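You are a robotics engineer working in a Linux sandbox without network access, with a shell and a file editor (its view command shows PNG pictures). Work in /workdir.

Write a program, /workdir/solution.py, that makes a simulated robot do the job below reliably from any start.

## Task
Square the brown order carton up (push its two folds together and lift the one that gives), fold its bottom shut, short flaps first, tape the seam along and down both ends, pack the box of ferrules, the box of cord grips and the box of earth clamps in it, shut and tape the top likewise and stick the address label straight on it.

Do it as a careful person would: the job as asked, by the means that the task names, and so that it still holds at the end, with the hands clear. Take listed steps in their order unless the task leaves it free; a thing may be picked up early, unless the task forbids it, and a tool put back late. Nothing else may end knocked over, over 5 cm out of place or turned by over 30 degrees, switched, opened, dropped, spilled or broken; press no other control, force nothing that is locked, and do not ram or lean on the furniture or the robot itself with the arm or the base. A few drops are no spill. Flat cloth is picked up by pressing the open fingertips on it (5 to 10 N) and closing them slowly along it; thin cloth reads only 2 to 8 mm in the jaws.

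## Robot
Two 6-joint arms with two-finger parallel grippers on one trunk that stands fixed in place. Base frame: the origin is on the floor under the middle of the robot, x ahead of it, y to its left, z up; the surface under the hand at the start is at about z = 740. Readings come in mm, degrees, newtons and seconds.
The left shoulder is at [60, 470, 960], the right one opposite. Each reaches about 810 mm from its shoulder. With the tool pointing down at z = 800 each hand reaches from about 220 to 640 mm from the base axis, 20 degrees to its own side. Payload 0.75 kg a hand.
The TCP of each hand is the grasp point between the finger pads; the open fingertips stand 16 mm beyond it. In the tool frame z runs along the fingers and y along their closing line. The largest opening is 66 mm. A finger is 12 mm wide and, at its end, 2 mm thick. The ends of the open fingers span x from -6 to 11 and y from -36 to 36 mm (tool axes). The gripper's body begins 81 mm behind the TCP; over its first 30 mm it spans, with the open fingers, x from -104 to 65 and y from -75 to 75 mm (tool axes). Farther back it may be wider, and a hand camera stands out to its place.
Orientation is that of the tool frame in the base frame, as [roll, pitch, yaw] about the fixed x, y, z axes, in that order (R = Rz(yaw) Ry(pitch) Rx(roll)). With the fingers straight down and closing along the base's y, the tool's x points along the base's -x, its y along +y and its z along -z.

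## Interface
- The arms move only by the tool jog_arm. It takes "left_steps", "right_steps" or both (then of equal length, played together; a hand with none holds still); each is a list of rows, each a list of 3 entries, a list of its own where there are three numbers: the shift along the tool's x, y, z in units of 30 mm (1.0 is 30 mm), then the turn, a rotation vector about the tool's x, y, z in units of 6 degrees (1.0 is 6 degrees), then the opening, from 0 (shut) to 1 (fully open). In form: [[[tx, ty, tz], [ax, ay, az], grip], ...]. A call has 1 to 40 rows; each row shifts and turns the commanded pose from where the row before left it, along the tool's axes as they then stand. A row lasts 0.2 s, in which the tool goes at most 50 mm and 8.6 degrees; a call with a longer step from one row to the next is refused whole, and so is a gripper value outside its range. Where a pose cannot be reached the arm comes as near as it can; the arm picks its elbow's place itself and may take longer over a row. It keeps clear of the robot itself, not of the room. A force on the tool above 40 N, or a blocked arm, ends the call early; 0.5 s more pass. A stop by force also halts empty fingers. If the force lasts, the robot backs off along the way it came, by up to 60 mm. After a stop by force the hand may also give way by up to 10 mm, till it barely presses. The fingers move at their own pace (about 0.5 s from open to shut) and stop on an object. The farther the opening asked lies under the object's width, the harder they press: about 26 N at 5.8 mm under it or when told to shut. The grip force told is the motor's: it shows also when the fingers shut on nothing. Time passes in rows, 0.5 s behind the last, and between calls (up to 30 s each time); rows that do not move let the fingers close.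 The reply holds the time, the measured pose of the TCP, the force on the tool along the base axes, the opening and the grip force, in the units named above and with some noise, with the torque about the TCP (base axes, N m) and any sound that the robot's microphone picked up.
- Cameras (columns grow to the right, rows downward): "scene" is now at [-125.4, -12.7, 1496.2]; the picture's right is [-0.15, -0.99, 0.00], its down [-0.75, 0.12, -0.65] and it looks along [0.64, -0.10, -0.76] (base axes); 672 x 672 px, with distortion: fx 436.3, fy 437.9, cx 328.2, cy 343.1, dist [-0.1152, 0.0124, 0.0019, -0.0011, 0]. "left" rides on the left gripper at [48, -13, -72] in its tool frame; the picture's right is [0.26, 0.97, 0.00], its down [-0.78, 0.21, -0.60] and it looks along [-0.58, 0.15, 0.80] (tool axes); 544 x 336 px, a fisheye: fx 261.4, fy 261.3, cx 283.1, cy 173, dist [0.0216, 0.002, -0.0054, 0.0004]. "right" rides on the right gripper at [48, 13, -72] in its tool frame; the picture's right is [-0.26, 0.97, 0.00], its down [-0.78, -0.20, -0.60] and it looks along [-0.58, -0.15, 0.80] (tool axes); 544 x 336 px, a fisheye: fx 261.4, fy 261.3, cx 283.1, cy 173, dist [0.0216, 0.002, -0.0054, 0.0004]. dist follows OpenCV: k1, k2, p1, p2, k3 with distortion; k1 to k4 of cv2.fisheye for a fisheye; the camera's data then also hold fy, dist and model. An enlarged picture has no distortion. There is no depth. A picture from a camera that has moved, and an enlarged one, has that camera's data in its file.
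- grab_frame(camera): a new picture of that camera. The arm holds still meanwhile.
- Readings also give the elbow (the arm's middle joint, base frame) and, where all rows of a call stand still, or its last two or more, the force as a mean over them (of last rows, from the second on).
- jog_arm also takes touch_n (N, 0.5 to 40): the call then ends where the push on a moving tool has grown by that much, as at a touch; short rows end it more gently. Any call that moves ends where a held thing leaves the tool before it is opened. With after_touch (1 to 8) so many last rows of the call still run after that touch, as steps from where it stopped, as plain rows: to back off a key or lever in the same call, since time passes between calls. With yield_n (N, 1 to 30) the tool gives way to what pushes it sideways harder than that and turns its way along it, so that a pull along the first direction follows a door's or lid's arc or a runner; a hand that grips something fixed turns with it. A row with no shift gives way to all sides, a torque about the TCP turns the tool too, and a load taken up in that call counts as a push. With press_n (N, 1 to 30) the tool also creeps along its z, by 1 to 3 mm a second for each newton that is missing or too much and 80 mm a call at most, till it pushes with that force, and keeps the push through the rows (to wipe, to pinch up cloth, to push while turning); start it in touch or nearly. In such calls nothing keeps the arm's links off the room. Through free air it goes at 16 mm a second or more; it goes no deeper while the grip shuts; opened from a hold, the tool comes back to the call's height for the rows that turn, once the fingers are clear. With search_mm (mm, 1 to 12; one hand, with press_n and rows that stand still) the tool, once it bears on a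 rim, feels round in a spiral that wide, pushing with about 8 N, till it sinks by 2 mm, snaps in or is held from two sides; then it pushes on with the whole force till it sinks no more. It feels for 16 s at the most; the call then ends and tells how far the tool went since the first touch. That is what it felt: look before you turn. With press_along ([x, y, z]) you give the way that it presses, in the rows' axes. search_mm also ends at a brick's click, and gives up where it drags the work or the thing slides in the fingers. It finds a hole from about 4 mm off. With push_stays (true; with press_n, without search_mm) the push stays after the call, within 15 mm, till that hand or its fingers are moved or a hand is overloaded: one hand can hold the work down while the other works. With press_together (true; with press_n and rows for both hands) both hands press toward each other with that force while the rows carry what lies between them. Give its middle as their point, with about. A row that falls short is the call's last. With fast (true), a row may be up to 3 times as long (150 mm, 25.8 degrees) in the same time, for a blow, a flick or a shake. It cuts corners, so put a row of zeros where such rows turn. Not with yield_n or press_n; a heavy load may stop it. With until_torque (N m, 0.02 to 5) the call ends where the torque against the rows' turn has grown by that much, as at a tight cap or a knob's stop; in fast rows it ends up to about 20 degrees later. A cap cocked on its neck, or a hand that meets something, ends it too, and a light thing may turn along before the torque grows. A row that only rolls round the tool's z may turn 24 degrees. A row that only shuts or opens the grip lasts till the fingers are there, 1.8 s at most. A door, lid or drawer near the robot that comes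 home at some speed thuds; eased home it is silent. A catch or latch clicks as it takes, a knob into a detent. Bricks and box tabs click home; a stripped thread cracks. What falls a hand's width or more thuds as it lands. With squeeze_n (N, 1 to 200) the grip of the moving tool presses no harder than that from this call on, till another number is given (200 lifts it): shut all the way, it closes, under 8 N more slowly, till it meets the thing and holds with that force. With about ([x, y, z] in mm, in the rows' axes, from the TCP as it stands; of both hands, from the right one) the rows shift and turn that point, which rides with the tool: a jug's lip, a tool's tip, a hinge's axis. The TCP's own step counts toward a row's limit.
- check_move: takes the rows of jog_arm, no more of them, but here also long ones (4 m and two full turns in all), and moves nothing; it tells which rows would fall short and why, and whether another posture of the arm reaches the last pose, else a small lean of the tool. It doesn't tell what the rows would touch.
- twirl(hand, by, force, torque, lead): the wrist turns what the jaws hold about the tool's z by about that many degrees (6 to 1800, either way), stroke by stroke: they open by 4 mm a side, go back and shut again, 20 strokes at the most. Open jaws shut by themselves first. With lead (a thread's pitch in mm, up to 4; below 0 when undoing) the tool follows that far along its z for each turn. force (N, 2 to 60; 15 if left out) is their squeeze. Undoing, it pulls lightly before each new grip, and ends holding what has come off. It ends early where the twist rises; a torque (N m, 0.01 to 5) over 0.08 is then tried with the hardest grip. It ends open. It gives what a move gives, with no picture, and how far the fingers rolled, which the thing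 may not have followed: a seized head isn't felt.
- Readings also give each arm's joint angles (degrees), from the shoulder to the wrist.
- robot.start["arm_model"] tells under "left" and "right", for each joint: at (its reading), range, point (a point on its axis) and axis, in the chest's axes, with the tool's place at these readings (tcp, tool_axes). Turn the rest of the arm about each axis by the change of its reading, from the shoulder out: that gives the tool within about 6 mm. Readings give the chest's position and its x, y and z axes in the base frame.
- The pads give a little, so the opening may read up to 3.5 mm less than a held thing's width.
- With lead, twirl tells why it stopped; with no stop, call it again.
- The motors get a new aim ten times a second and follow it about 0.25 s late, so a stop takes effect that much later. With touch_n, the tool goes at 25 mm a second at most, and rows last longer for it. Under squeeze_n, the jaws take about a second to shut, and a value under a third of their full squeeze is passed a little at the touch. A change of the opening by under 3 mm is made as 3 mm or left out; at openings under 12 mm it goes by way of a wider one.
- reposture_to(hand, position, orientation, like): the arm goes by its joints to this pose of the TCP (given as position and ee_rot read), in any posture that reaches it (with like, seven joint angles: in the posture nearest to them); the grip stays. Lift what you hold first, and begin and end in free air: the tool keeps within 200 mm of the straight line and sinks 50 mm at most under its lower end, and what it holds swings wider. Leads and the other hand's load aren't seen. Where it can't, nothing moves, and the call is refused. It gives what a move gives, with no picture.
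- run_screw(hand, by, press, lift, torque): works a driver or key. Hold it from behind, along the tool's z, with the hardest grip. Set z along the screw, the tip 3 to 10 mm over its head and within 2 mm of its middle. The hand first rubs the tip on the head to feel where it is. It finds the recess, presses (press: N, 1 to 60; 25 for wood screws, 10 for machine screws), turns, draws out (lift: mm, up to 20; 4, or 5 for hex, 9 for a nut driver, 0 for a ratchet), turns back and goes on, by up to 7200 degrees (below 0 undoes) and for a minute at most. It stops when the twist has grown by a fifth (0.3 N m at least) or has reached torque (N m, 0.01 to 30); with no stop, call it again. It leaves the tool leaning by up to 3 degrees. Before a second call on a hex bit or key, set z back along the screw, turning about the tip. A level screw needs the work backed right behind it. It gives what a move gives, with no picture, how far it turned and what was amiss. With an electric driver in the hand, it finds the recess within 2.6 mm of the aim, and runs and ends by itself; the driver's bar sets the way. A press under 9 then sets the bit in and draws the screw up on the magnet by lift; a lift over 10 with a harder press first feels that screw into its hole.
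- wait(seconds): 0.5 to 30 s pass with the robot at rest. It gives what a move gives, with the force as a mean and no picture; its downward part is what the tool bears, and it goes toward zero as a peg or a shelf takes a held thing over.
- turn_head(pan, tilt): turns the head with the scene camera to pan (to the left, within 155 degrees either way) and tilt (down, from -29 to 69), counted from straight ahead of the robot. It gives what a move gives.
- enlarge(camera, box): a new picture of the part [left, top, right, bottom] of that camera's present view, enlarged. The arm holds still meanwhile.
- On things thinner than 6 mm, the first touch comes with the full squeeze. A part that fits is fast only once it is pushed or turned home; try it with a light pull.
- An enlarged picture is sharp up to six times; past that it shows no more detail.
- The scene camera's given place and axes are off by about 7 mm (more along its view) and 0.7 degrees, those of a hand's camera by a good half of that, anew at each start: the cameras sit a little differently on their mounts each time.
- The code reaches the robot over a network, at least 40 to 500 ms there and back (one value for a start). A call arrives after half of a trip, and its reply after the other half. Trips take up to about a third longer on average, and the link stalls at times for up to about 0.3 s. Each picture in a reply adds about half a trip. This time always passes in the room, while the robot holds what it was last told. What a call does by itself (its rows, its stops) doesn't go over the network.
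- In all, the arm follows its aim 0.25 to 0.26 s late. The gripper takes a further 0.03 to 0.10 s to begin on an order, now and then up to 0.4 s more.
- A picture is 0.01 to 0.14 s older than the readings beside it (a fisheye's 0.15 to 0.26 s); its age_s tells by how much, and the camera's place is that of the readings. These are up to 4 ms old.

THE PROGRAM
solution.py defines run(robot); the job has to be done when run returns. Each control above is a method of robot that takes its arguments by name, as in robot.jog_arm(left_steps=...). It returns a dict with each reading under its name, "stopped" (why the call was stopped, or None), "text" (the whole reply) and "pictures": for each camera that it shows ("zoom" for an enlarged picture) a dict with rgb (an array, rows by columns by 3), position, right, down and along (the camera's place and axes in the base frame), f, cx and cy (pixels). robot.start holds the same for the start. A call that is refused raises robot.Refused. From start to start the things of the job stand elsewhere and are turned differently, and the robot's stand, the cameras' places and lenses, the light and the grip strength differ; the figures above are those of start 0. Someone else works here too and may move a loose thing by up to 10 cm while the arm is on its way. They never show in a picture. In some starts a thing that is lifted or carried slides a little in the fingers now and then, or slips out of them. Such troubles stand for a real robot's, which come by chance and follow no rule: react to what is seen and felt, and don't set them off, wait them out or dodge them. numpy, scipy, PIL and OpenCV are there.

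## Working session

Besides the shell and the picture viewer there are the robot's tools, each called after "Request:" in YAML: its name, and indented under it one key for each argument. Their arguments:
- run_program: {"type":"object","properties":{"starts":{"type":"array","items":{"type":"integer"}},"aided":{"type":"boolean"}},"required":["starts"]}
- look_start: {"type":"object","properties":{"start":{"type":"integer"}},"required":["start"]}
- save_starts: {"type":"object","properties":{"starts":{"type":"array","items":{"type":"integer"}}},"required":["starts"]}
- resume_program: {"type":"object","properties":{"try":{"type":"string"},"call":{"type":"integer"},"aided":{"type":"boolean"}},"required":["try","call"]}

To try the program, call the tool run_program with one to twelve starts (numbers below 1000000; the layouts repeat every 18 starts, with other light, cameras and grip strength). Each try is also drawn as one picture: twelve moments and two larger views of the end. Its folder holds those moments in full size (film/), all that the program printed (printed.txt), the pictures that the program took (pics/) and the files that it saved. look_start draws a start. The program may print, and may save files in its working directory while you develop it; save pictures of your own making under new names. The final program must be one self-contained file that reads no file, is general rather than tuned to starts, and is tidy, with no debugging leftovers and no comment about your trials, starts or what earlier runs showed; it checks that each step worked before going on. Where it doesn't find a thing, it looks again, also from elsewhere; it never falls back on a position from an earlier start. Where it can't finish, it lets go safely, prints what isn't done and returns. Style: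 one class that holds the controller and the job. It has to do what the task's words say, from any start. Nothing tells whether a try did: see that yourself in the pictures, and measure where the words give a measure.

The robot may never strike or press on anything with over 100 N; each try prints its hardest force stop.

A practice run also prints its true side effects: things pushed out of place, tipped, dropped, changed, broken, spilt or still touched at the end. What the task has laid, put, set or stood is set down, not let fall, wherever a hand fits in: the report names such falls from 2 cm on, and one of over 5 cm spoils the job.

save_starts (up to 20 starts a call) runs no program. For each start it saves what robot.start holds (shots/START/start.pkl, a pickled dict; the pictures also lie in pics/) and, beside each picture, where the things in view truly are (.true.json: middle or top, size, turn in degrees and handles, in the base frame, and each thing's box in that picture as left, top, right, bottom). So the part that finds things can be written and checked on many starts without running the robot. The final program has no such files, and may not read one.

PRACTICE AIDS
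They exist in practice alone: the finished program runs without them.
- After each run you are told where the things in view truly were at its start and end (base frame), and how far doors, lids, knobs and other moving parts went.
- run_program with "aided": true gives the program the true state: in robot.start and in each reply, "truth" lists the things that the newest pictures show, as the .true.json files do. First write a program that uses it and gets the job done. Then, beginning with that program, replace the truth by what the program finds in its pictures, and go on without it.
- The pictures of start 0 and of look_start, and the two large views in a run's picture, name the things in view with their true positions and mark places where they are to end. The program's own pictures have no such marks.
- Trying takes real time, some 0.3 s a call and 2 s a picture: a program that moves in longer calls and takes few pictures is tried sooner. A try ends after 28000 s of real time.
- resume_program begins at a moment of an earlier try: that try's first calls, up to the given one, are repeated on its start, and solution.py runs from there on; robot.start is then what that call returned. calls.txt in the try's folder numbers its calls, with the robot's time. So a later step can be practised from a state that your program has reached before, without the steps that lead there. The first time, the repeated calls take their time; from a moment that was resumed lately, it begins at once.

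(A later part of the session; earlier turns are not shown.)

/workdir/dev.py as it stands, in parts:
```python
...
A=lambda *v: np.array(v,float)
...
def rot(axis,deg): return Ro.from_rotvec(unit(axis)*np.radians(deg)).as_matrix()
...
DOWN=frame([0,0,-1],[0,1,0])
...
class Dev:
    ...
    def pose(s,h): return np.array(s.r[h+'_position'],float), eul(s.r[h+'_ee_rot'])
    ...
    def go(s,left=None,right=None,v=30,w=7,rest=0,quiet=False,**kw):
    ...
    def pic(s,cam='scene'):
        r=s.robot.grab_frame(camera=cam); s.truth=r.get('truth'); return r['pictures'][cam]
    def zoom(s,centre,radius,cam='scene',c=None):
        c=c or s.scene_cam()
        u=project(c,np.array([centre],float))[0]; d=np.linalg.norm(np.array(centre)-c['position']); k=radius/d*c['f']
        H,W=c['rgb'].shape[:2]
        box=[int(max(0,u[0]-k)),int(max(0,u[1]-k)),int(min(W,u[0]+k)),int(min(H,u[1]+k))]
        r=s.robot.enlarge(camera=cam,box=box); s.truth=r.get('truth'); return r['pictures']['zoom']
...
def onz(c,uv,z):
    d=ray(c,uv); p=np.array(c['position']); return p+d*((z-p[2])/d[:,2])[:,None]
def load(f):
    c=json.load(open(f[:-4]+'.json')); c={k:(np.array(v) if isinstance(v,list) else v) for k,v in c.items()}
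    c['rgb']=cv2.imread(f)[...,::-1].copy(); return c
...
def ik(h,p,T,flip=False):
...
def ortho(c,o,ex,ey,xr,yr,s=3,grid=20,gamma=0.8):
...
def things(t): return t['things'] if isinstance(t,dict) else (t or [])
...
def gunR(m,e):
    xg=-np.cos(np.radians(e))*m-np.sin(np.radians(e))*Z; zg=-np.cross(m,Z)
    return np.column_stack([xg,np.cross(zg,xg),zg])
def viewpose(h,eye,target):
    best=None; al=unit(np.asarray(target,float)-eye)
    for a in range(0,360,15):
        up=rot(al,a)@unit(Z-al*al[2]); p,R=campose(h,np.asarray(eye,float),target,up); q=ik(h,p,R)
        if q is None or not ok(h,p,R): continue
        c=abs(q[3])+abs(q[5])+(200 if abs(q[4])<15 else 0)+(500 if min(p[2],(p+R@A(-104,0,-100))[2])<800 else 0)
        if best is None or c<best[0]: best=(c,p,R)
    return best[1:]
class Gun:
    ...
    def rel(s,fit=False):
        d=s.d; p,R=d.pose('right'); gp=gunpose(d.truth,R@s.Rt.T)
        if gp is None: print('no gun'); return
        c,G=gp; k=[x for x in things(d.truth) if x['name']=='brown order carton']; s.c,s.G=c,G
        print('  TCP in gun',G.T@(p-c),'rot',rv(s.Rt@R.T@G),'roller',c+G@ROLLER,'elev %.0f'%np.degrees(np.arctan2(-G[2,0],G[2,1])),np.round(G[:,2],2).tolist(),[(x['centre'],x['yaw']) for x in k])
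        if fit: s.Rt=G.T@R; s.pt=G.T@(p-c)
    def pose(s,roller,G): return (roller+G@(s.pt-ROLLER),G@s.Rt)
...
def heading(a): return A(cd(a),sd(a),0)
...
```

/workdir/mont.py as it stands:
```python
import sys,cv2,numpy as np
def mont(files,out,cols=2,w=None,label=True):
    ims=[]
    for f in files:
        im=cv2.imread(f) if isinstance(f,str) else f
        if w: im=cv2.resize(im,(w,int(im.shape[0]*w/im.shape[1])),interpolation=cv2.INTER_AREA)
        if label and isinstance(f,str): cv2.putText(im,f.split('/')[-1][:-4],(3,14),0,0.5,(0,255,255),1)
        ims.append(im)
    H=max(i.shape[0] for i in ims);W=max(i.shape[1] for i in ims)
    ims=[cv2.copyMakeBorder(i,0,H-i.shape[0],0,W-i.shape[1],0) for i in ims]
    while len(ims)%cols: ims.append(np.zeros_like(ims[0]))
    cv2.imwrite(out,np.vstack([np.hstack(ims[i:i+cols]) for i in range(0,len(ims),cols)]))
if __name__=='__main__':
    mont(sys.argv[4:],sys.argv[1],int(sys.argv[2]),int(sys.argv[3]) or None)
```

```bash
cd /workdir; python3 - <<'E'
import cv2,numpy as np
from dev import *
ims=[]
for s in range(18):
    c=load(f'shots/{s}/pics/000_scene.png')
    # top view: x up, y left
    im=ortho(c,A(0,0,750),-Y,X,(-450,750),(120,760),s=0.42,grid=0)
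    cv2.putText(im,str(s),(5,20),0,.7,(0,0,255),2); ims.append(im)
h,w=ims[0].shape[:2]
M=np.vstack([np.hstack(ims[i*3:i*3+3]) for i in range(6)])
cv2.imwrite('v/layouts.png',M); print(M.shape)
E
grep -h "gun" runs/0*_start3/printed.txt | grep centre | head -3
```

```text
(1614, 1512, 3)
    g=truth(robot.start,'green tape gun'); Rg=rot(Z,g['yaw']); o=A(*g['centre'])
```

View /workdir/v/layouts.png

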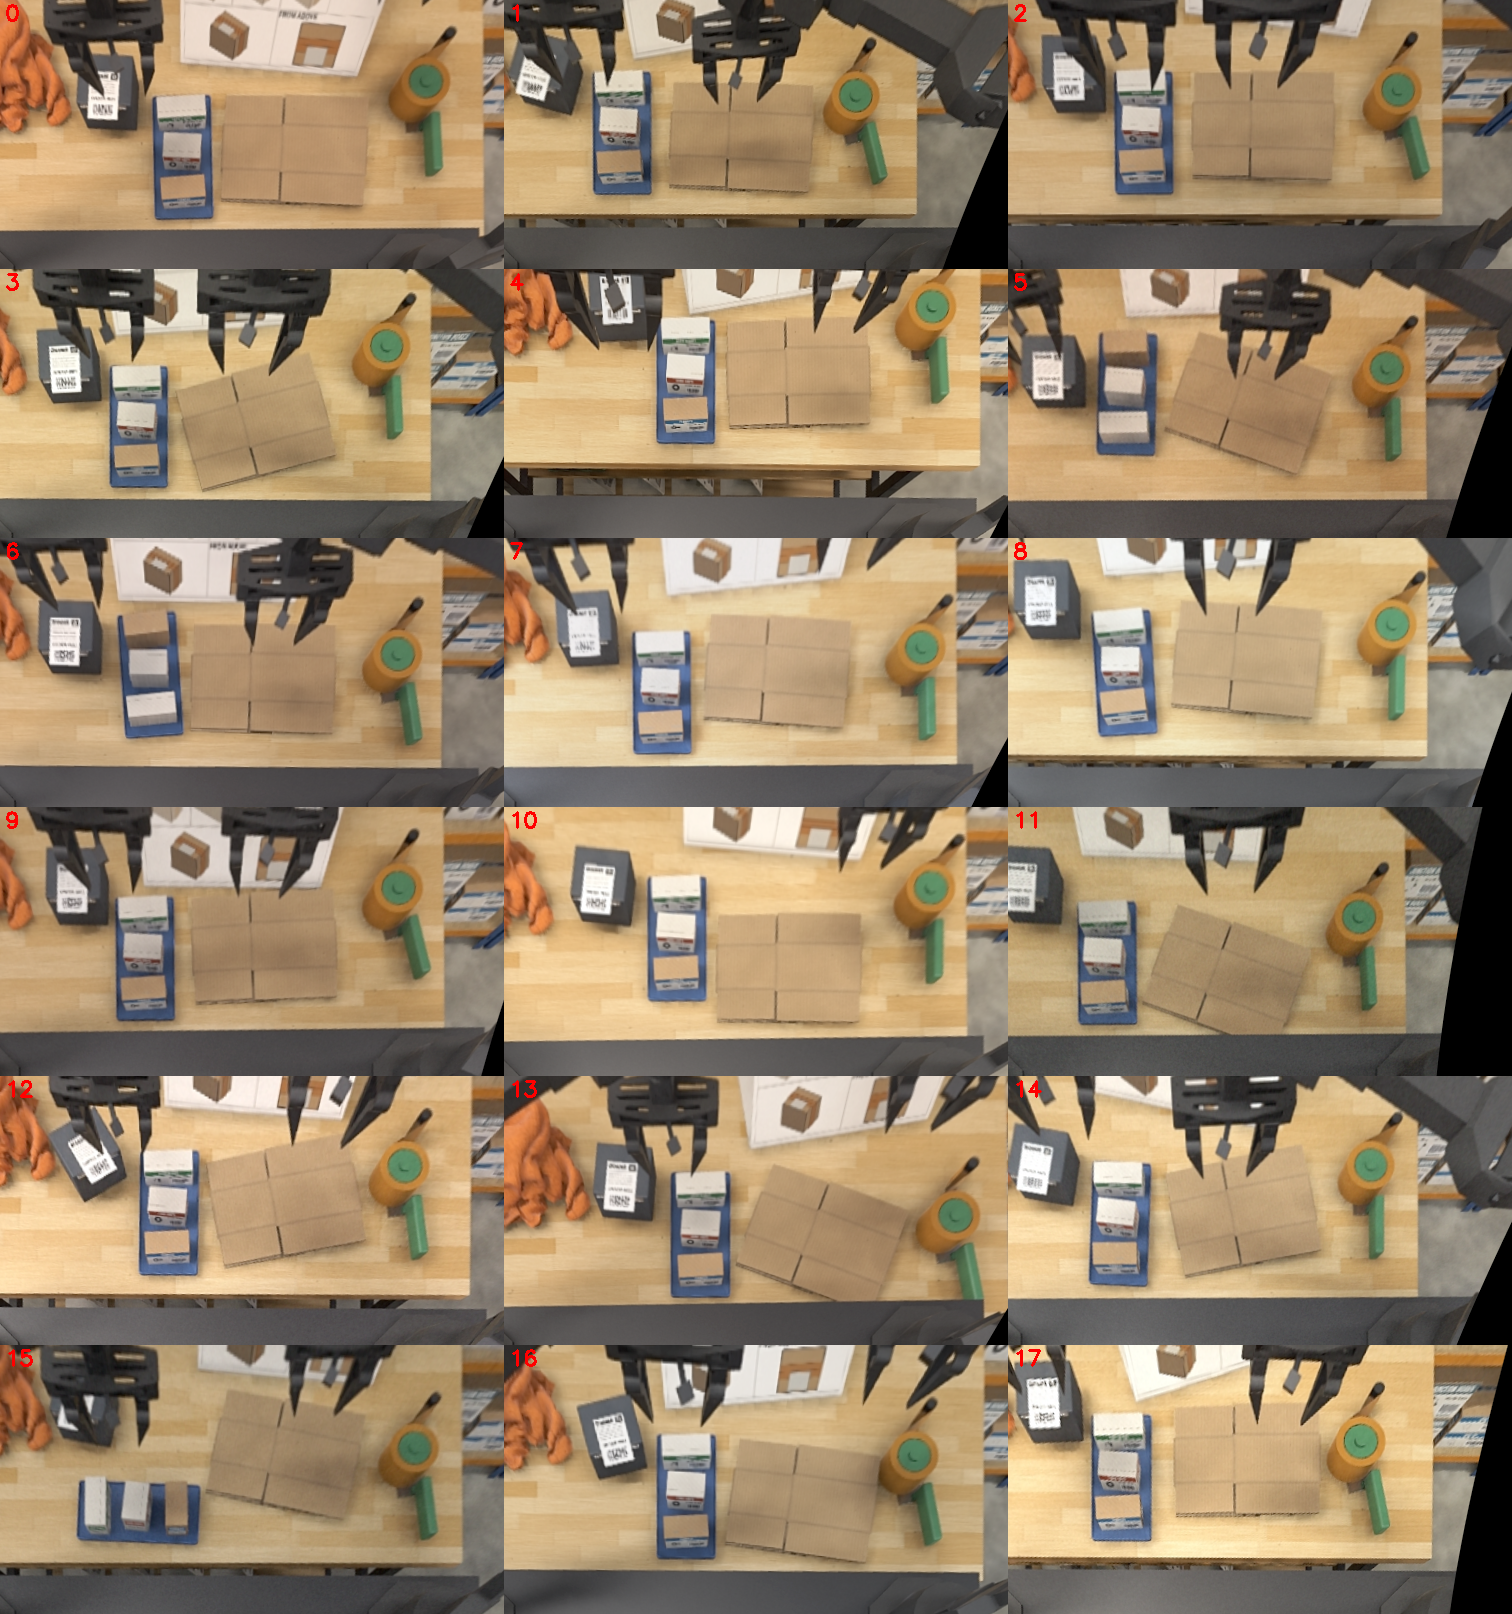

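```bash
cd /workdir; python3 - <<'E'
import cv2,numpy as np,json
from dev import *
for s in range(18):
    c=load(f'shots/{s}/pics/000_scene.png')
    hsv=cv2.cvtColor(c['rgb'],cv2.COLOR_RGB2HSV).astype(int)
    m=((hsv[...,0]>45)&(hsv[...,0]<90)&(hsv[...,1]>70)&(hsv[...,2]>40)).astype(np.uint8)
    n,l,st,ce=cv2.connectedComponentsWithStats(m)
    out=[]
    for i in range(1,n):
        if st[i,4]<60: continue
        P=onz(c,ce[i],780)[0]
        if 200<P[0]<750 and -750<P[1]<-250: out.append((st[i,4],i,P))
    out.sort(key=lambda x:x[2][0])
    t=json.load(open(f'shots/{s}/pics/000_scene.true.json')); g=[x for x in things(t) if 'gun' in x['name']]
    hd=onz(c,ce[out[0][1]],775)[0]; hub=onz(c,ce[out[-1][1]],794)[0]
    v=hub-hd; yaw=np.degrees(np.arctan2(v[1],v[0]))-np.degrees(np.arctan2(23.5,128)); o=hub-rot(Z,yaw)@A(35,7.5,0)
    print(s,len(out),[x[0] for x in out],'len %.0f'%np.hypot(*v[:2]),o[:2],'%.1f'%yaw,g and (g[0]['centre'],g[0]['yaw']),len(things(t)))
E
```

```text
0 2 [np.int32(639), np.int32(429)] len 129 [ 491.5 -539.7] 3.5 ([485.0, -535.0, 769.0], 3.0) 16
1 2 [np.int32(753), np.int32(491)] len 127 [ 462.5 -378.4] 13.7 ([459.0, -390.0, 769.0], 14.0) 16
2 2 [np.int32(582), np.int32(361)] len 126 [ 473.1 -463.7] 13.9 [] 15
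3 2 [np.int32(654), np.int32(423)] len 127 [ 500.6 -450.6] 3.0 [] 16
4 2 [np.int32(609), np.int32(373)] len 128 [ 588.2 -544.2] 3.1 ([590.0, -551.0, 769.0], 3.0) 16
5 2 [np.int32(589), np.int32(430)] len 127 [ 451.8 -431.7] 2.2 [] 16
6 2 [np.int32(615), np.int32(376)] len 130 [ 414.9 -479.2] 8.1 [] 16
7 2 [np.int32(830), np.int32(491)] len 129 [ 427.9 -519.4] 0.7 ([421.0, -535.0, 769.0], 1.0) 16
8 2 [np.int32(751), np.int32(493)] len 131 [ 478.6 -442.7] -0.6 [] 16
9 2 [np.int32(689), np.int32(438)] len 128 [ 492.9 -482.8] 14.0 [] 16
10 2 [np.int32(448), np.int32(285)] len 131 [ 492.6 -540.2] -0.4 ([486.0, -535.0, 769.0], -1.0) 16
11 2 [np.int32(840), np.int32(627)] len 129 [ 426.  -370.2] 3.9 [] 16
12 2 [np.int32(618), np.int32(372)] len 131 [ 473.4 -494.8] 7.0 [] 16
13 2 [np.int32(891), np.int32(557)] len 126 [ 362.4 -601. ] 10.9 [] 16
14 2 [np.int32(732), np.int32(524)] len 128 [ 473.5 -395.8] 0.5 [] 16
15 2 [np.int32(574), np.int32(338)] len 129 [ 443.5 -516.7] 7.5 ([446.0, -512.0, 769.0], 7.0) 16
16 2 [np.int32(647), np.int32(393)] len 131 [ 428.2 -508.4] 10.5 ([421.0, -510.0, 769.0], 11.0) 16
17 2 [np.int32(817), np.int32(552)] len 132 [ 458.2 -378.3] 11.1 [] 16
```

```bash
cd /workdir
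cat > solution.py <<'E'
import sys; sys.path.insert(0,'/workdir')
from dev import *
def run(robot):
    d=Dev(robot); look=d.stand
    C,a,b=look(927)
    d.go(right=(A(300,-330,1080),DOWN,1),quiet=True)
    Rg=rot(Z,3); o=A(511,-467,769); G=Gun(d)
    d.goq(right=(o+Rg@(G.pt+A(-30,0,110)),Rg@G.Rt,1),quiet=True)
    d.goq(left=viewpose('left',A(400,130,1000),A(400,-144,960)),quiet=True)
    d.go(right=[(o+Rg@(G.pt+A(-25,0,40)),None),(o+Rg@(G.pt+A(0,0,-2)),None)],v=10,rest=3)
    d.pic('right')
    d.go(right=(None,None,0),rest=4)
    d.pic('right')
    d.go(right=(o+Rg@(G.pt+A(0,0,200)),None),v=10,rest=3)
    d.pic('right')
    d.go(right=G.pose(A(480,-350,1030),gunR(-a,45)),v=15,w=4,rest=3)
    d.pic('right')
    P=C+40*a
    d.go(right=G.pose(P+105*Z,gunR(-a,45)),v=15,w=4,rest=3)
    d.zoom(A(380,-180,1000),260); d.pic('right'); d.pic('left')
E
python3 - <<'E'
from dev import *
class D: pass
G=Gun(None); a=heading(-7); C=A(395,-144,927)
for P,e in ((A(480,-350,1030),45),(C+40*a+105*Z,45),(C+40*a+12*Z,45),(C-100*a+12*Z,45),(C+115*a-50*Z,116),(C+115*a-50*Z,100),(C-115*a-50*Z,12),(C-115*a-50*Z,30)):
    p,R=G.pose(P,gunR(-a,e)); print(P,e,p,ik('right',p,R))
print(viewpose('left',A(400,130,1000),A(400,-144,960)))
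E
```

```text
[ 480. -350. 1030.] 45 [ 372.6 -336.8 1187. ] [ -3.4 -28.7 114.5  58.3  63.2  57.8]
[ 434.7 -148.9 1032. ] 45 [ 327.3 -135.7 1189. ] [ 49.4 -20.9 108.2   8.8  28.9 118.5]
[ 434.7 -148.9  939. ] 45 [ 327.3 -135.7 1096. ] [ 49.4 -18.9 124.4  22.4  11.2 104.2]
[ 295.7 -131.8  939. ] 45 [ 188.4 -118.6 1096. ] [  83.7  -27.3  131.   -61.9   30.2 -159.6]
[ 509.1 -158.   877. ] 116 [ 621.5 -171.8 1030.4] None
[ 509.1 -158.   877. ] 100 [ 575.2 -166.1 1055.7] [ 15.7  39.8  45.5  51.   81.1 115.6]
[ 280.9 -130.   877. ] 12 [ 105.9 -108.5  949.7] [ 112.8    9.6  144.8 -107.7   73.7 -105. ]
[ 280.9 -130.   877. ] 30 [ 136.8 -112.3 1000.6] [ 102.6  -11.4  144.2 -101.6   51.5 -114.6]
(array([396.8,  43.5, 987. ]), array([[-0.8,  0.2, -0.6],
       [ 0.6, -0. , -0.8],
       [-0.2, -1. , -0.1]]))
```

Request:
resume_program:
  try: "055_start3"
  call: 176
  aided: true

```text
start 3: the program ran to its end; ended at 356 s after 17 calls; force stops 0; side effects: oc gun is still touched; picture: runs/057_start3/film.png
truly, at the start (base frame, mm): brown order carton middle [385.0, -100.0, 742.0], turned -75.0 degrees; box of ferrules middle [299.0, 115.0, 765.0], turned -87.0 degrees; brown order carton inside top [337.0, -113.0, 813.0], turned -75.0 degrees; box of cord grips middle [391.0, 115.0, 766.0], turned -94.0 degrees; box of earth clamps middle [483.0, 115.0, 764.0], turned -88.0 degrees; address label middle [470.0, 266.0, 815.0], turned -87.0 degrees; order tray middle [391.0, 115.0, 745.0], turned -90.0 degrees; brown order carton left bottom flap middle [293.0, -93.0, 748.0], turned to 0.0 degrees (shut 90.0, open 0.0); brown order carton front bottom flap middle [297.0, -124.0, 742.0], turned to 0.0 degrees (shut 90.0, open 0.0); brown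 order carton left wall middle [377.0, -71.0, 748.0], turned to 2.0 degrees (shut 90.0, open 0.0); label feeder middle [503.0, 268.0, 777.0], turned -87.0 degrees; brown order carton left top flap middle [462.0, -48.0, 748.0], turned to 0.0 degrees (shut 90.0, open 0.0); brown order carton back bottom flap middle [333.0, -259.0, 751.0], turned to 0.0 degrees (shut 90.0, open 0.0); brown order carton front top flap middle [473.0, -76.0, 742.0], turned to 0.0 degrees (shut 90.0, open 0.0); brown order carton back wall middle [421.0, -235.0, 751.0], turned to 178.0 degrees (shut 90.0, open 0.0); brown order carton back top flap middle [510.0, -211.0, 751.0], turned to 0.0 degrees (shut 90.0, open 0.0)
truly, at the end (base frame, mm): brown order carton middle [404.0, -73.0, 866.0], turned 173.0 degrees; box of ferrules middle [299.0, 115.0, 765.0], turned -87.0 degrees; brown order carton inside top [395.0, -144.0, 916.0], turned 173.0 degrees; box of cord grips middle [391.0, 115.0, 766.0], turned -94.0 degrees; box of earth clamps middle [483.0, 115.0, 764.0], turned -88.0 degrees; address label middle [470.0, 266.0, 815.0], turned -87.0 degrees; green tape gun middle [363.0, -145.0, 1163.0], turned -1.0 degrees; brown order carton front bottom flap middle [401.0, -100.0, 945.0], turned to 50.4 degrees (shut 90.0, open 0.0); brown order carton right bottom flap middle [326.0, -137.0, 918.0], turned to 90.0 degrees (shut 90.0, open 0.0); brown order carton left bottom flap middle [458.0, -150.0, 919.0], turned to 88.6 degrees (shut 90.0, open 0.0); brown order carton right wall middle [291.0, -131.0, 866.0], turned to 87.2 degrees (shut 90.0, open 0.0); brown order carton back bottom flap middle [384.0, -187.0, 945.0], turned to 50.1 degrees (shut 90.0, open 0.0); brown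 order carton front top flap middle [404.0, -73.0, 775.0], turned to 0.3 degrees (shut 90.0, open 0.0); order tray middle [391.0, 115.0, 745.0], turned -90.0 degrees; brown order carton left wall middle [493.0, -156.0, 866.0], turned to 87.2 degrees (shut 90.0, open 0.0); brown order carton right top flap middle [291.0, -131.0, 779.0], turned to -0.0 degrees (shut 90.0, open 0.0)
truly, parts that move: brown order carton left bottom flap turns from 90 (shut) to 0 (open) degrees: 0 at the start, 0 to 88.6 on the way, 88.6 at the end; brown order carton front bottom flap turns from 90 (shut) to 0 (open) degrees: 0 at the start, 0 to 50.4 on the way, 50.4 at the end; brown order carton left wall turns from 90 (shut) to 0 (open) degrees: 2 at the start, 2 to 87.2 on the way, 87.2 at the end; brown order carton left top flap turns from 90 (shut) to 0 (open) degrees: 0 at the start, 0 to 0 on the way, 0 at the end; brown order carton back bottom flap turns from 90 (shut) to 0 (open) degrees: 0 at the start, 0 to 50.1 on the way, 50.1 at the end; brown order carton front top flap turns from 90 (shut) to 0 (open) degrees: 0 at the start, 0 to 0.3 on the way, 0.3 at the end; brown order carton back wall turns from 90 (shut) to 0 (open) degrees: 178 at the start, 92.8 to 178 on the way, 92.8 at the end; brown order carton back top flap turns from 90 (shut) to 0 (open) degrees: 0 at the start, 0 to 1.7 on the way, 1.7 at the end
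state restored (0.39999999999997726, '318.6_200_371.pkl')
t319 r err [-1.  -2.  -9.5] F [ 0.7  1.6 -4.3] w 33.3   C theta 87.2 ([404.0, -73.0, 866.0], 173.0, 90) {'back B': 50.1, 'front B': 50.4, 'right B': 90.0, 'left B': 88.6, 'back T': 1.7}
t334 R p [ 466.  -481.4  766.1] err [ 0.1  4.  -0.9] [ 1.   0.1 -0. ] F [-3.8 -0.2  3.4] w 66.0 0.1 q [  -4   25  135  164   18 -169]
t336 R p [ 468.  -481.4  767.6] err [2.1 4.  0.6] [ 0.9 -0.6 -0.1] F [-2.2 -0.1  6.6] w 22.5 22.0 q [  -4   25  135  164   19 -170]
t343 R p [ 459.8 -482.6  952.3] err [ -6.1   2.8 -16.7] [1.  2.1 0.5] F [ 2.5  0.1 -9.3] w 22.2 22.2 q [ -5  -7 127  14  25 -18]
t350 R p [ 372.1 -341.8 1179. ] err [-0.5 -5.  -8. ] [ 0.6  1.4 -0.2] F [ 5.8 -0.9 -0.5] w 21.9 21.5 q [ -5 -28 116  59  64  57]
t354 R p [ 323.1 -140.5 1179.6] err [-4.4 -4.3 -9.4] [-0.4  0.9 -0.6] F [-3.2 -3.  -7.8] w 21.9 22.2 q [ 50 -22 110   8  28 120]
```

```bash
cd /workdir; ls runs/057_start3/pics | tail -16 | grep png; cat runs/057_start3/calls.txt | tail -18; python3 mont.py v/a.png 3 640 $(ls runs/057_start3/pics/*.png | tail -7)
```

```text
231_zoom.png
236_right.png
239_right.png
241_right.png
243_right.png
246_zoom.png
247_right.png
248_left.png
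176 318.6 s jog_arm
177 318.9 s grab_frame
178 319.4 s enlarge
179 321.8 s jog_arm
180 325.2 s jog_arm
181 329.9 s jog_arm
182 333.9 s jog_arm
183 334.2 s grab_frame
184 336.5 s jog_arm
185 336.9 s grab_frame
186 342.6 s jog_arm
187 342.9 s grab_frame
188 349.7 s jog_arm
189 349.9 s grab_frame
190 354.3 s jog_arm
191 354.6 s enlarge
192 355.1 s grab_frame
193 355.5 s grab_frame
```

View /workdir/v/a.png

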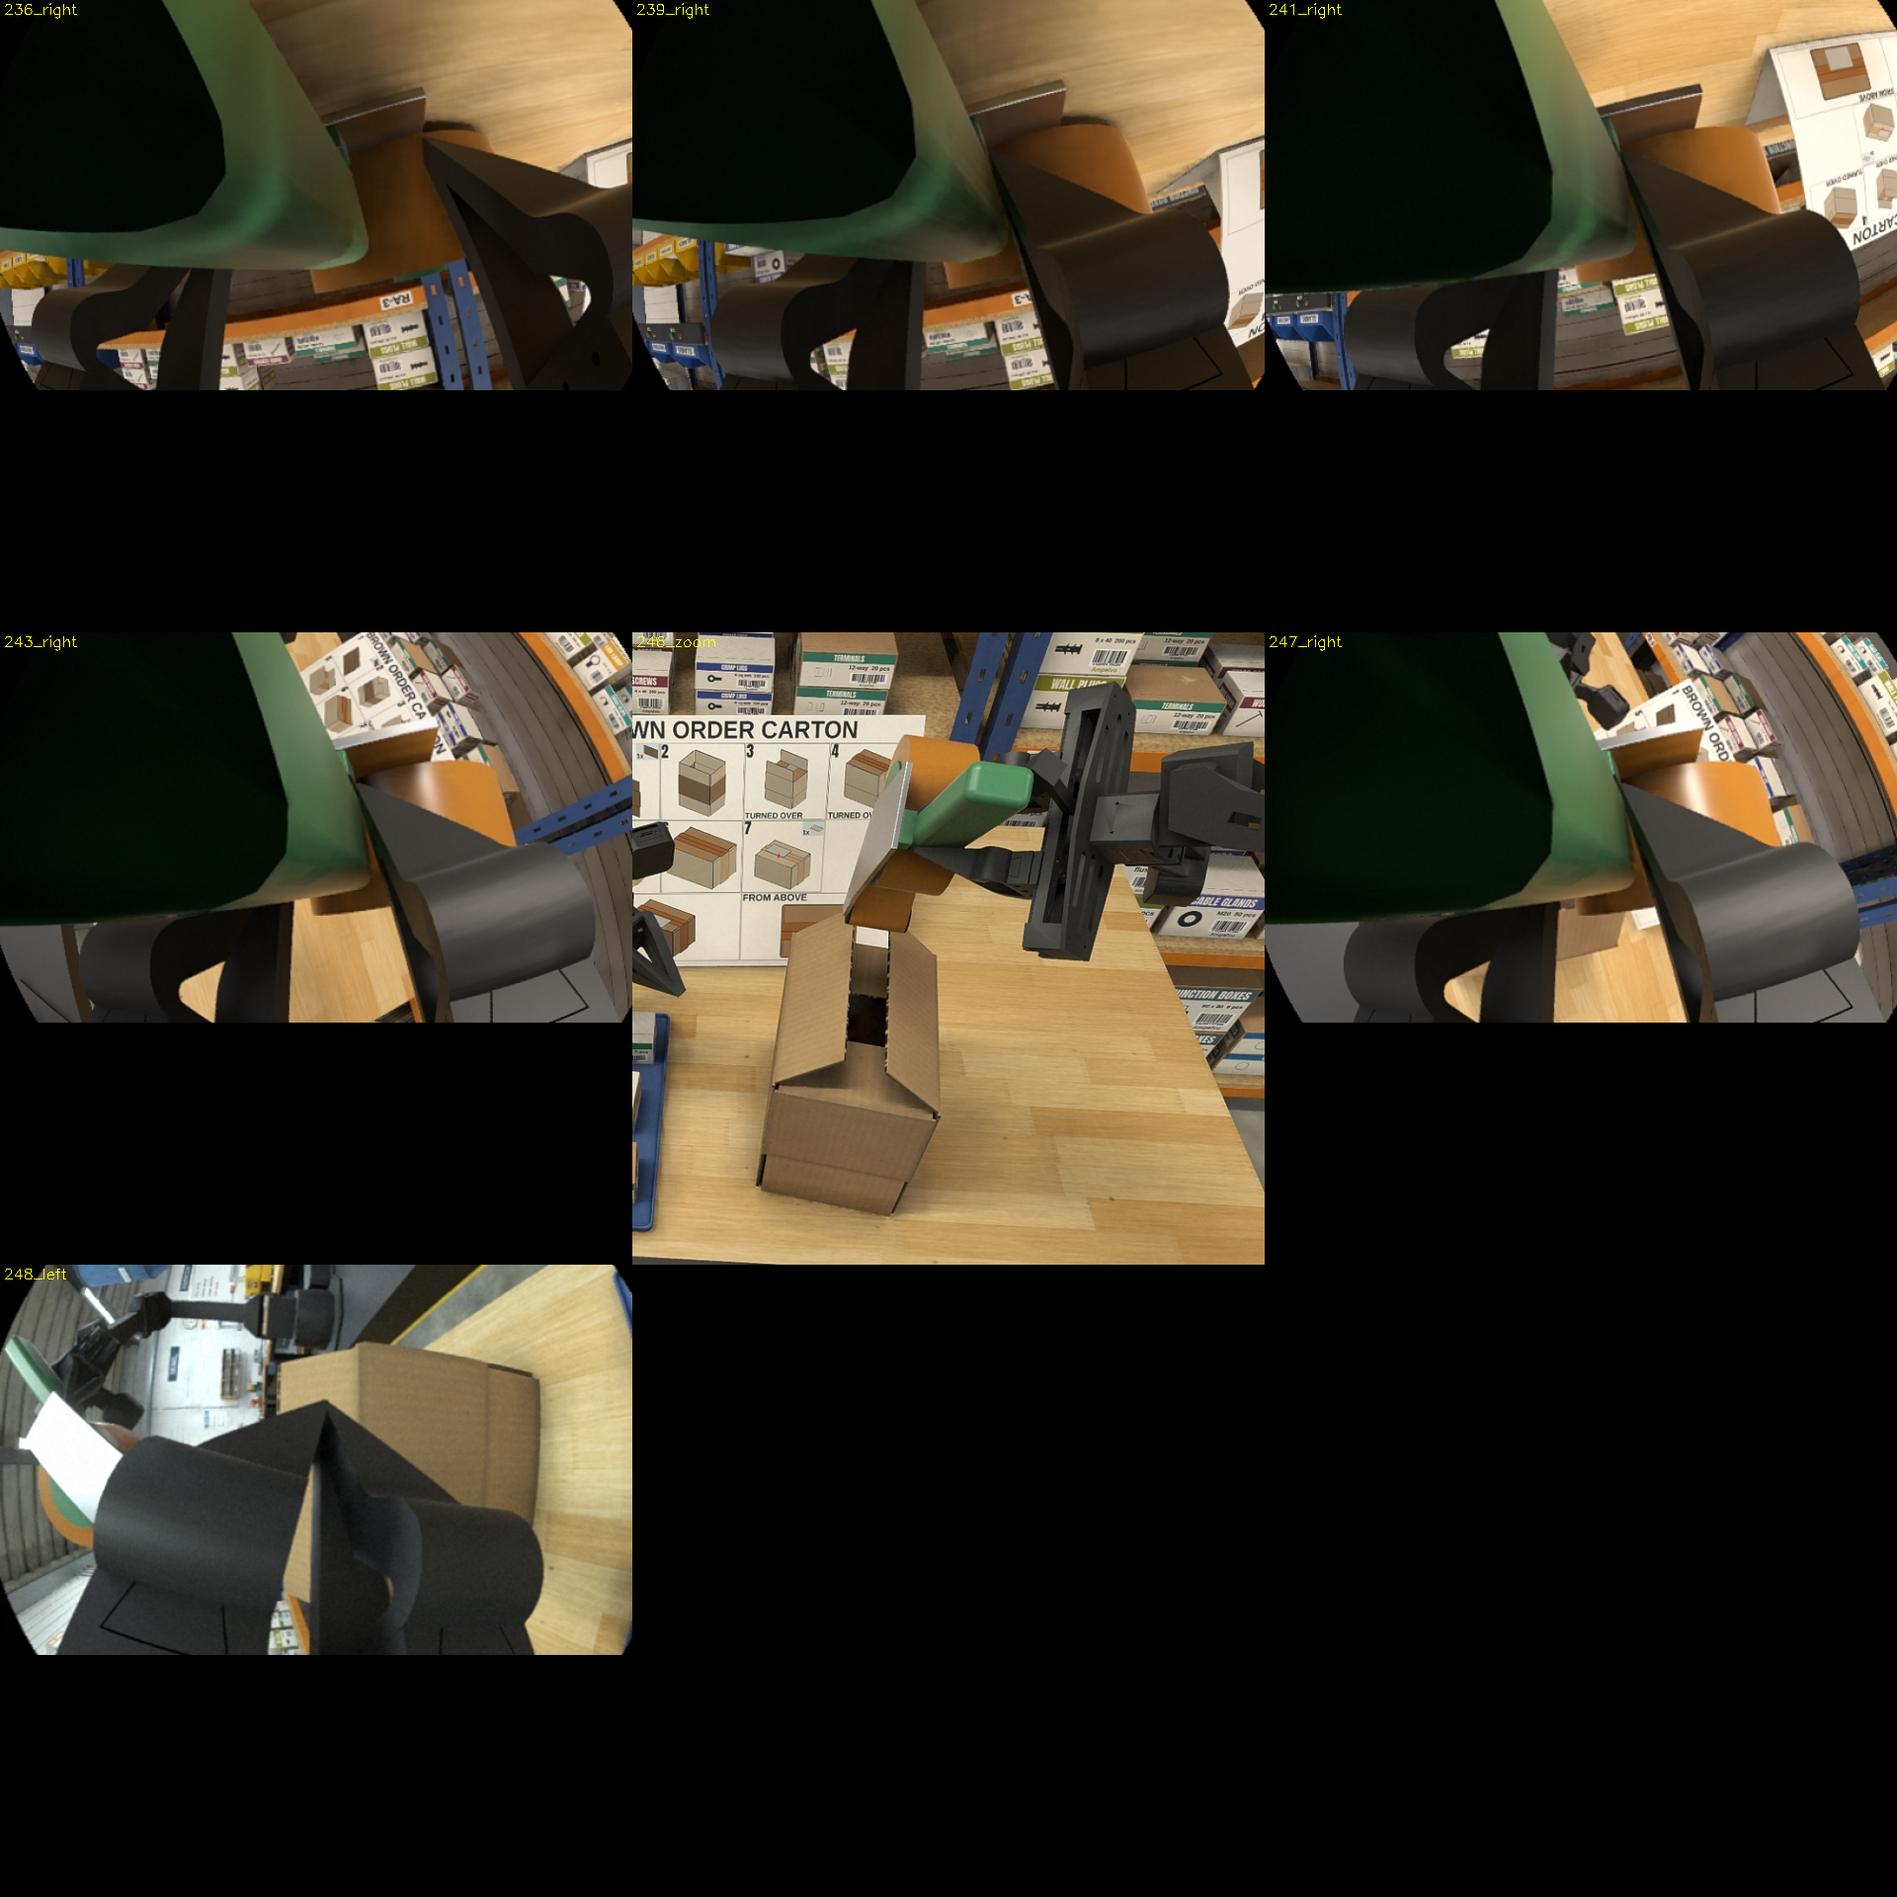

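```bash
cd /workdir; python3 - <<'E'
import re
s=open('mont.py').read(); print(s)
E
cat > solution.py <<'E'
import sys; sys.path.insert(0,'/workdir')
from dev import *
def run(robot):
    d=Dev(robot); G=Gun(d)
    C,a,b=A(395,-144,927),heading(-7),heading(83)
    def look():
        d.zoom(A(380,-150,980),220); G.rel(); d.carton()
    d.go(left=(None,None,1),rest=3,quiet=True)
    d.zoom(A(380,-150,1050),260); G.rel(True)
    P=C+50*a
    d.go(right=G.pose(P+75*Z,gunR(-a,45)),v=15,w=4,rest=3)
    look(); G.rel(True); d.pic('left')
    d.go(right=G.pose(P+40*Z,gunR(-a,45)),v=5,w=4,rest=3); look()
    d.go(right=G.pose(P+10*Z,gunR(-a,45)),v=5,w=4,rest=3); look()
    d.go(right=G.pose(P-5*Z,gunR(-a,45)),v=5,w=4,rest=3); look(); d.pic('left')
    d.go(right=G.pose(P-5*Z-60*a,gunR(-a,45)),v=5,w=4,rest=3); look(); d.pic('left')
E
```

```text
import sys,cv2,numpy as np
def mont(files,out,cols=2,w=None,label=True):
    ims=[]
    for f in files:
        im=cv2.imread(f) if isinstance(f,str) else f
        if w: im=cv2.resize(im,(w,int(im.shape[0]*w/im.shape[1])),interpolation=cv2.INTER_AREA)
        if label and isinstance(f,str): cv2.putText(im,f.split('/')[-1][:-4],(3,14),0,0.5,(0,255,255),1)
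        ims.append(im)
    H=max(i.shape[0] for i in ims);W=max(i.shape[1] for i in ims)
    ims=[cv2.copyMakeBorder(i,0,H-i.shape[0],0,W-i.shape[1],0) for i in ims]
    while len(ims)%cols: ims.append(np.zeros_like(ims[0]))
    cv2.imwrite(out,np.vstack([np.hstack(ims[i:i+cols]) for i in range(0,len(ims),cols)]))
if __name__=='__main__':
    mont(sys.argv[4:],sys.argv[1],int(sys.argv[2]),int(sys.argv[3]) or None)
```

Request:
resume_program:
  try: "057_start3"
  call: 190
  aided: true

```text
start 3: the program ran to its end; ended at 374 s after 16 calls; force stops 0; side effects: oc gun is still touched; picture: runs/058_start3/film.png
truly, at the start (base frame, mm): brown order carton middle [385.0, -100.0, 742.0], turned -75.0 degrees; box of ferrules middle [299.0, 115.0, 765.0], turned -87.0 degrees; brown order carton inside top [337.0, -113.0, 813.0], turned -75.0 degrees; box of cord grips middle [391.0, 115.0, 766.0], turned -94.0 degrees; box of earth clamps middle [483.0, 115.0, 764.0], turned -88.0 degrees; address label middle [470.0, 266.0, 815.0], turned -87.0 degrees; order tray middle [391.0, 115.0, 745.0], turned -90.0 degrees; brown order carton left bottom flap middle [293.0, -93.0, 748.0], turned to 0.0 degrees (shut 90.0, open 0.0); brown order carton front bottom flap middle [297.0, -124.0, 742.0], turned to 0.0 degrees (shut 90.0, open 0.0); brown order carton left wall middle [377.0, -71.0, 748.0], turned to 2.0 degrees (shut 90.0, open 0.0); label feeder middle [503.0, 268.0, 777.0], turned -87.0 degrees; brown order carton left top flap middle [462.0, -48.0, 748.0], turned to 0.0 degrees (shut 90.0, open 0.0); brown order carton back bottom flap middle [333.0, -259.0, 751.0], turned to 0.0 degrees (shut 90.0, open 0.0); brown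 order carton front top flap middle [473.0, -76.0, 742.0], turned to 0.0 degrees (shut 90.0, open 0.0); brown order carton back wall middle [421.0, -235.0, 751.0], turned to 178.0 degrees (shut 90.0, open 0.0); brown order carton back top flap middle [510.0, -211.0, 751.0], turned to 0.0 degrees (shut 90.0, open 0.0)
truly, at the end (base frame, mm): brown order carton middle [404.0, -67.0, 866.0], turned 174.0 degrees; box of ferrules middle [299.0, 115.0, 765.0], turned -87.0 degrees; brown order carton inside top [397.0, -139.0, 916.0], turned 174.0 degrees; box of cord grips middle [391.0, 115.0, 766.0], turned -94.0 degrees; box of earth clamps middle [483.0, 115.0, 764.0], turned -88.0 degrees; address label middle [470.0, 266.0, 815.0], turned -87.0 degrees; green tape gun middle [328.0, -142.0, 1067.0], turned -13.0 degrees; brown order carton front bottom flap middle [401.0, -103.0, 926.0], turned to 83.6 degrees (shut 90.0, open 0.0); brown order carton right bottom flap middle [327.0, -133.0, 918.0], turned to 90.0 degrees (shut 90.0, open 0.0); brown order carton back bottom flap middle [386.0, -174.0, 922.0], turned to 90.3 degrees (shut 90.0, open 0.0); brown order carton left bottom flap middle [459.0, -144.0, 918.0], turned to 90.0 degrees (shut 90.0, open 0.0); brown order carton right wall middle [292.0, -127.0, 866.0], turned to 87.2 degrees (shut 90.0, open 0.0); brown order carton front top flap middle [404.0, -70.0, 775.0], turned to 3.6 degrees (shut 90.0, open 0.0); brown order carton back wall middle [382.0, -209.0, 866.0], turned to 92.8 degrees (shut 90.0, open 0.0); order tray middle [391.0, 115.0, 745.0], turned -90.0 degrees; brown order carton right top flap middle [292.0, -127.0, 779.0], turned to -0.0 degrees (shut 90.0, open 0.0)
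truly, parts that move: brown order carton left bottom flap turns from 90 (shut) to 0 (open) degrees: 0 at the start, 0 to 90 on the way, 90 at the end; brown order carton front bottom flap turns from 90 (shut) to 0 (open) degrees: 0 at the start, 0 to 83.6 on the way, 83.6 at the end; brown order carton left wall turns from 90 (shut) to 0 (open) degrees: 2 at the start, 2 to 87.2 on the way, 87.2 at the end; brown order carton left top flap turns from 90 (shut) to 0 (open) degrees: 0 at the start, 0 to 0 on the way, 0 at the end; brown order carton back bottom flap turns from 90 (shut) to 0 (open) degrees: 0 at the start, 0 to 90.3 on the way, 90.3 at the end; brown order carton front top flap turns from 90 (shut) to 0 (open) degrees: 0 at the start, 0 to 4.4 on the way, 3.6 at the end; brown order carton back wall turns from 90 (shut) to 0 (open) degrees: 178 at the start, 92.8 to 178 on the way, 92.8 at the end; brown order carton back top flap turns from 90 (shut) to 0 (open) degrees: 0 at the start, 0 to 1.7 on the way, 1.7 at the end
state restored (0.8000000000000256, '354.3_42_323.pkl')
  TCP in gun [-39.7 -17.8  -2.2] rot [ 1.5  4.7 -1.7] roller [ 422.1 -140.9 1024.9] elev 47 [-0.09, -0.99, -0.07] [([404.0, -73.0, 866.0], 173.0)]
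t359 R p [ 337.4 -138.3 1151.8] err [-3.3 -3.1 -1.4] [ 0.5  0.6 -0.6] F [-0.1 -1.5 -0.4] w 21.9 22.1 q [ 50 -19 112  -1  26 126]
  TCP in gun [-40.9 -17.6  -2.3] rot [-0.4 -0.3  0.2] roller [ 440.7 -154.4  998.7] elev 45 [-0.13, -0.99, 0.0] [([404.0, -73.0, 866.0], 173.0)]
   C theta 87.2 ([404.0, -73.0, 866.0], 173.0, 90) {'front B': 50.4, 'right B': 90.0, 'left B': 88.6, 'back B': 50.1}
  TCP in gun [-40.9 -17.6  -2.3] rot [-0.4 -0.3  0.2] roller [ 440.7 -154.4  998.7] elev 45 [-0.13, -0.99, 0.0] [([404.0, -73.0, 866.0], 173.0)]
t363 R p [ 337.4 -137.7 1123.9] err [-2.6 -2.8  4.7] [ 0.1 -1.1  0.1] F [-1.5 -0.4  3.6] w 21.9 22.4 q [ 50 -19 118  -2  18 126]
  TCP in gun [-40.6 -17.3  -2.3] rot [ 0.8  0.1 -0.2] roller [ 444.  -151.3  973.2] elev 44 [-0.13, -0.99, -0.02] [([404.0, -70.0, 866.0], 174.0)]
   C theta 87.2 ([404.0, -70.0, 866.0], 174.0, 90) {'front B': 49.7, 'right B': 90.0, 'back B': 55.8, 'left B': 88.6, 'front T': 1.8}
t366 R p [ 340.  -137.3 1095.4] err [ 0.  -2.4  6.2] [-0.  -1.9  0.4] F [0.3 0.1 4.4] w 21.9 22.0 q [ 50 -17 122  -2  12 125]
  TCP in gun [-39.5 -17.8  -1.6] rot [-0.7 -4.  -0.7] roller [ 445.3 -163.5  946.8] elev 44 [-0.16, -0.99, 0.05] [([405.0, -66.0, 866.0], 174.0)]
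   C theta 87.2 ([405.0, -66.0, 866.0], 174.0, 90) {'front B': 75.4, 'back B': 82.0, 'right B': 90.0, 'left B': 89.3, 'front T': 4.4}
t369 R p [ 339.2 -136.2 1084.7] err [-0.8 -1.3 10.5] [ 0.2 -2.6  0.8] F [-1.  -0.3  6.4] w 21.9 22.1 q [ 50 -17 124  -2   9 125]
  TCP in gun [-39.8 -17.2  -0.7] rot [ 0.2 -5.5 -1. ] roller [ 444.9 -164.5  936.4] elev 43 [-0.18, -0.98, 0.05] [([405.0, -66.0, 866.0], 174.0)]
   C theta 87.2 ([405.0, -66.0, 866.0], 174.0, 90) {'front B': 83.5, 'right B': 90.0, 'back B': 90.3, 'left B': 90.0, 'front T': 4.3}
t373 R p [ 283.8 -129.3 1078.4] err [ 3.4 -1.7  4.2] [-1.2 -2.6  1.2] F [2.8 3.6 0.4] w 22.2 21.9 q [ 62 -21 129 -46  15 172]
  TCP in gun [-42.5 -20.7  -3.3] rot [ 2.9 -5.   2.2] roller [ 401.5 -161.5  937.4] elev 40 [-0.2, -0.98, 0.03] [([404.0, -67.0, 866.0], 174.0)]
   C theta 87.2 ([404.0, -67.0, 866.0], 174.0, 90) {'front B': 83.6, 'right B': 90.0, 'back B': 90.3, 'left B': 90.0, 'front T': 3.6}
```

```bash
cd /workdir; ls runs/058_start3/pics/*.png | tail -9; python3 mont.py v/a.png 2 640 $(ls runs/058_start3/pics/*.png | tail -4)
```

```text
runs/058_start3/pics/249_zoom.png
runs/058_start3/pics/251_zoom.png
runs/058_start3/pics/252_left.png
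runs/058_start3/pics/254_zoom.png
runs/058_start3/pics/256_zoom.png
runs/058_start3/pics/258_zoom.png
runs/058_start3/pics/259_left.png
runs/058_start3/pics/261_zoom.png
runs/058_start3/pics/262_left.png
```

View /workdir/v/a.png

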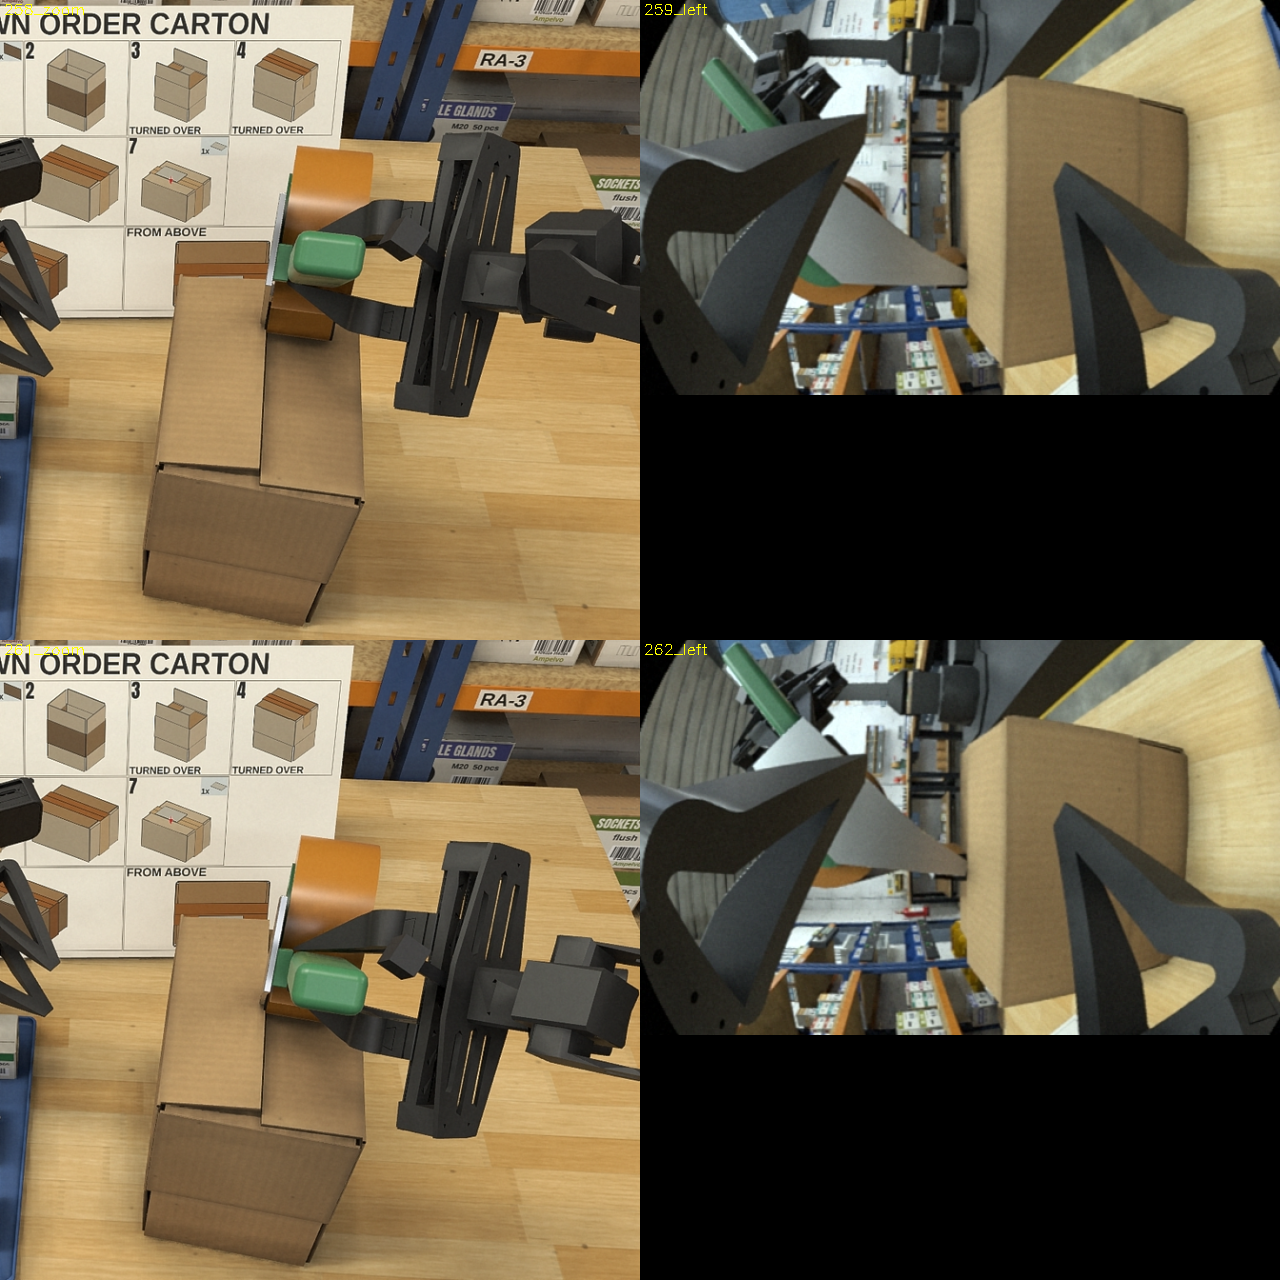

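```bash
cd /workdir; cat >> dev.py <<'E'
def _hz(s,cam,box):
    r=s.robot.enlarge(camera=cam,box=box); s.truth=r.get('truth'); return r['pictures']['zoom']
Dev.hz=_hz
E
cat > solution.py <<'E'
import sys; sys.path.insert(0,'/workdir')
from dev import *
def run(robot):
    d=Dev(robot); G=Gun(d)
    C,a,b=A(397,-139,927),heading(-6),heading(84)
    def look():
        d.zoom(A(380,-150,980),220); G.rel(); d.carton()
    p,R=d.cmd['right']
    d.go(right=(p-70*a-8*Z,R),v=5,w=4,rest=3); look()
    d.goq(left=viewpose('left',A(470,20,1080),A(420,-150,927)),quiet=True); d.pic('left')
    d.go(right=(p-70*a+60*Z,R),v=5,w=4,rest=3); look(); d.pic('left')
E
```

```text
(no output)
```

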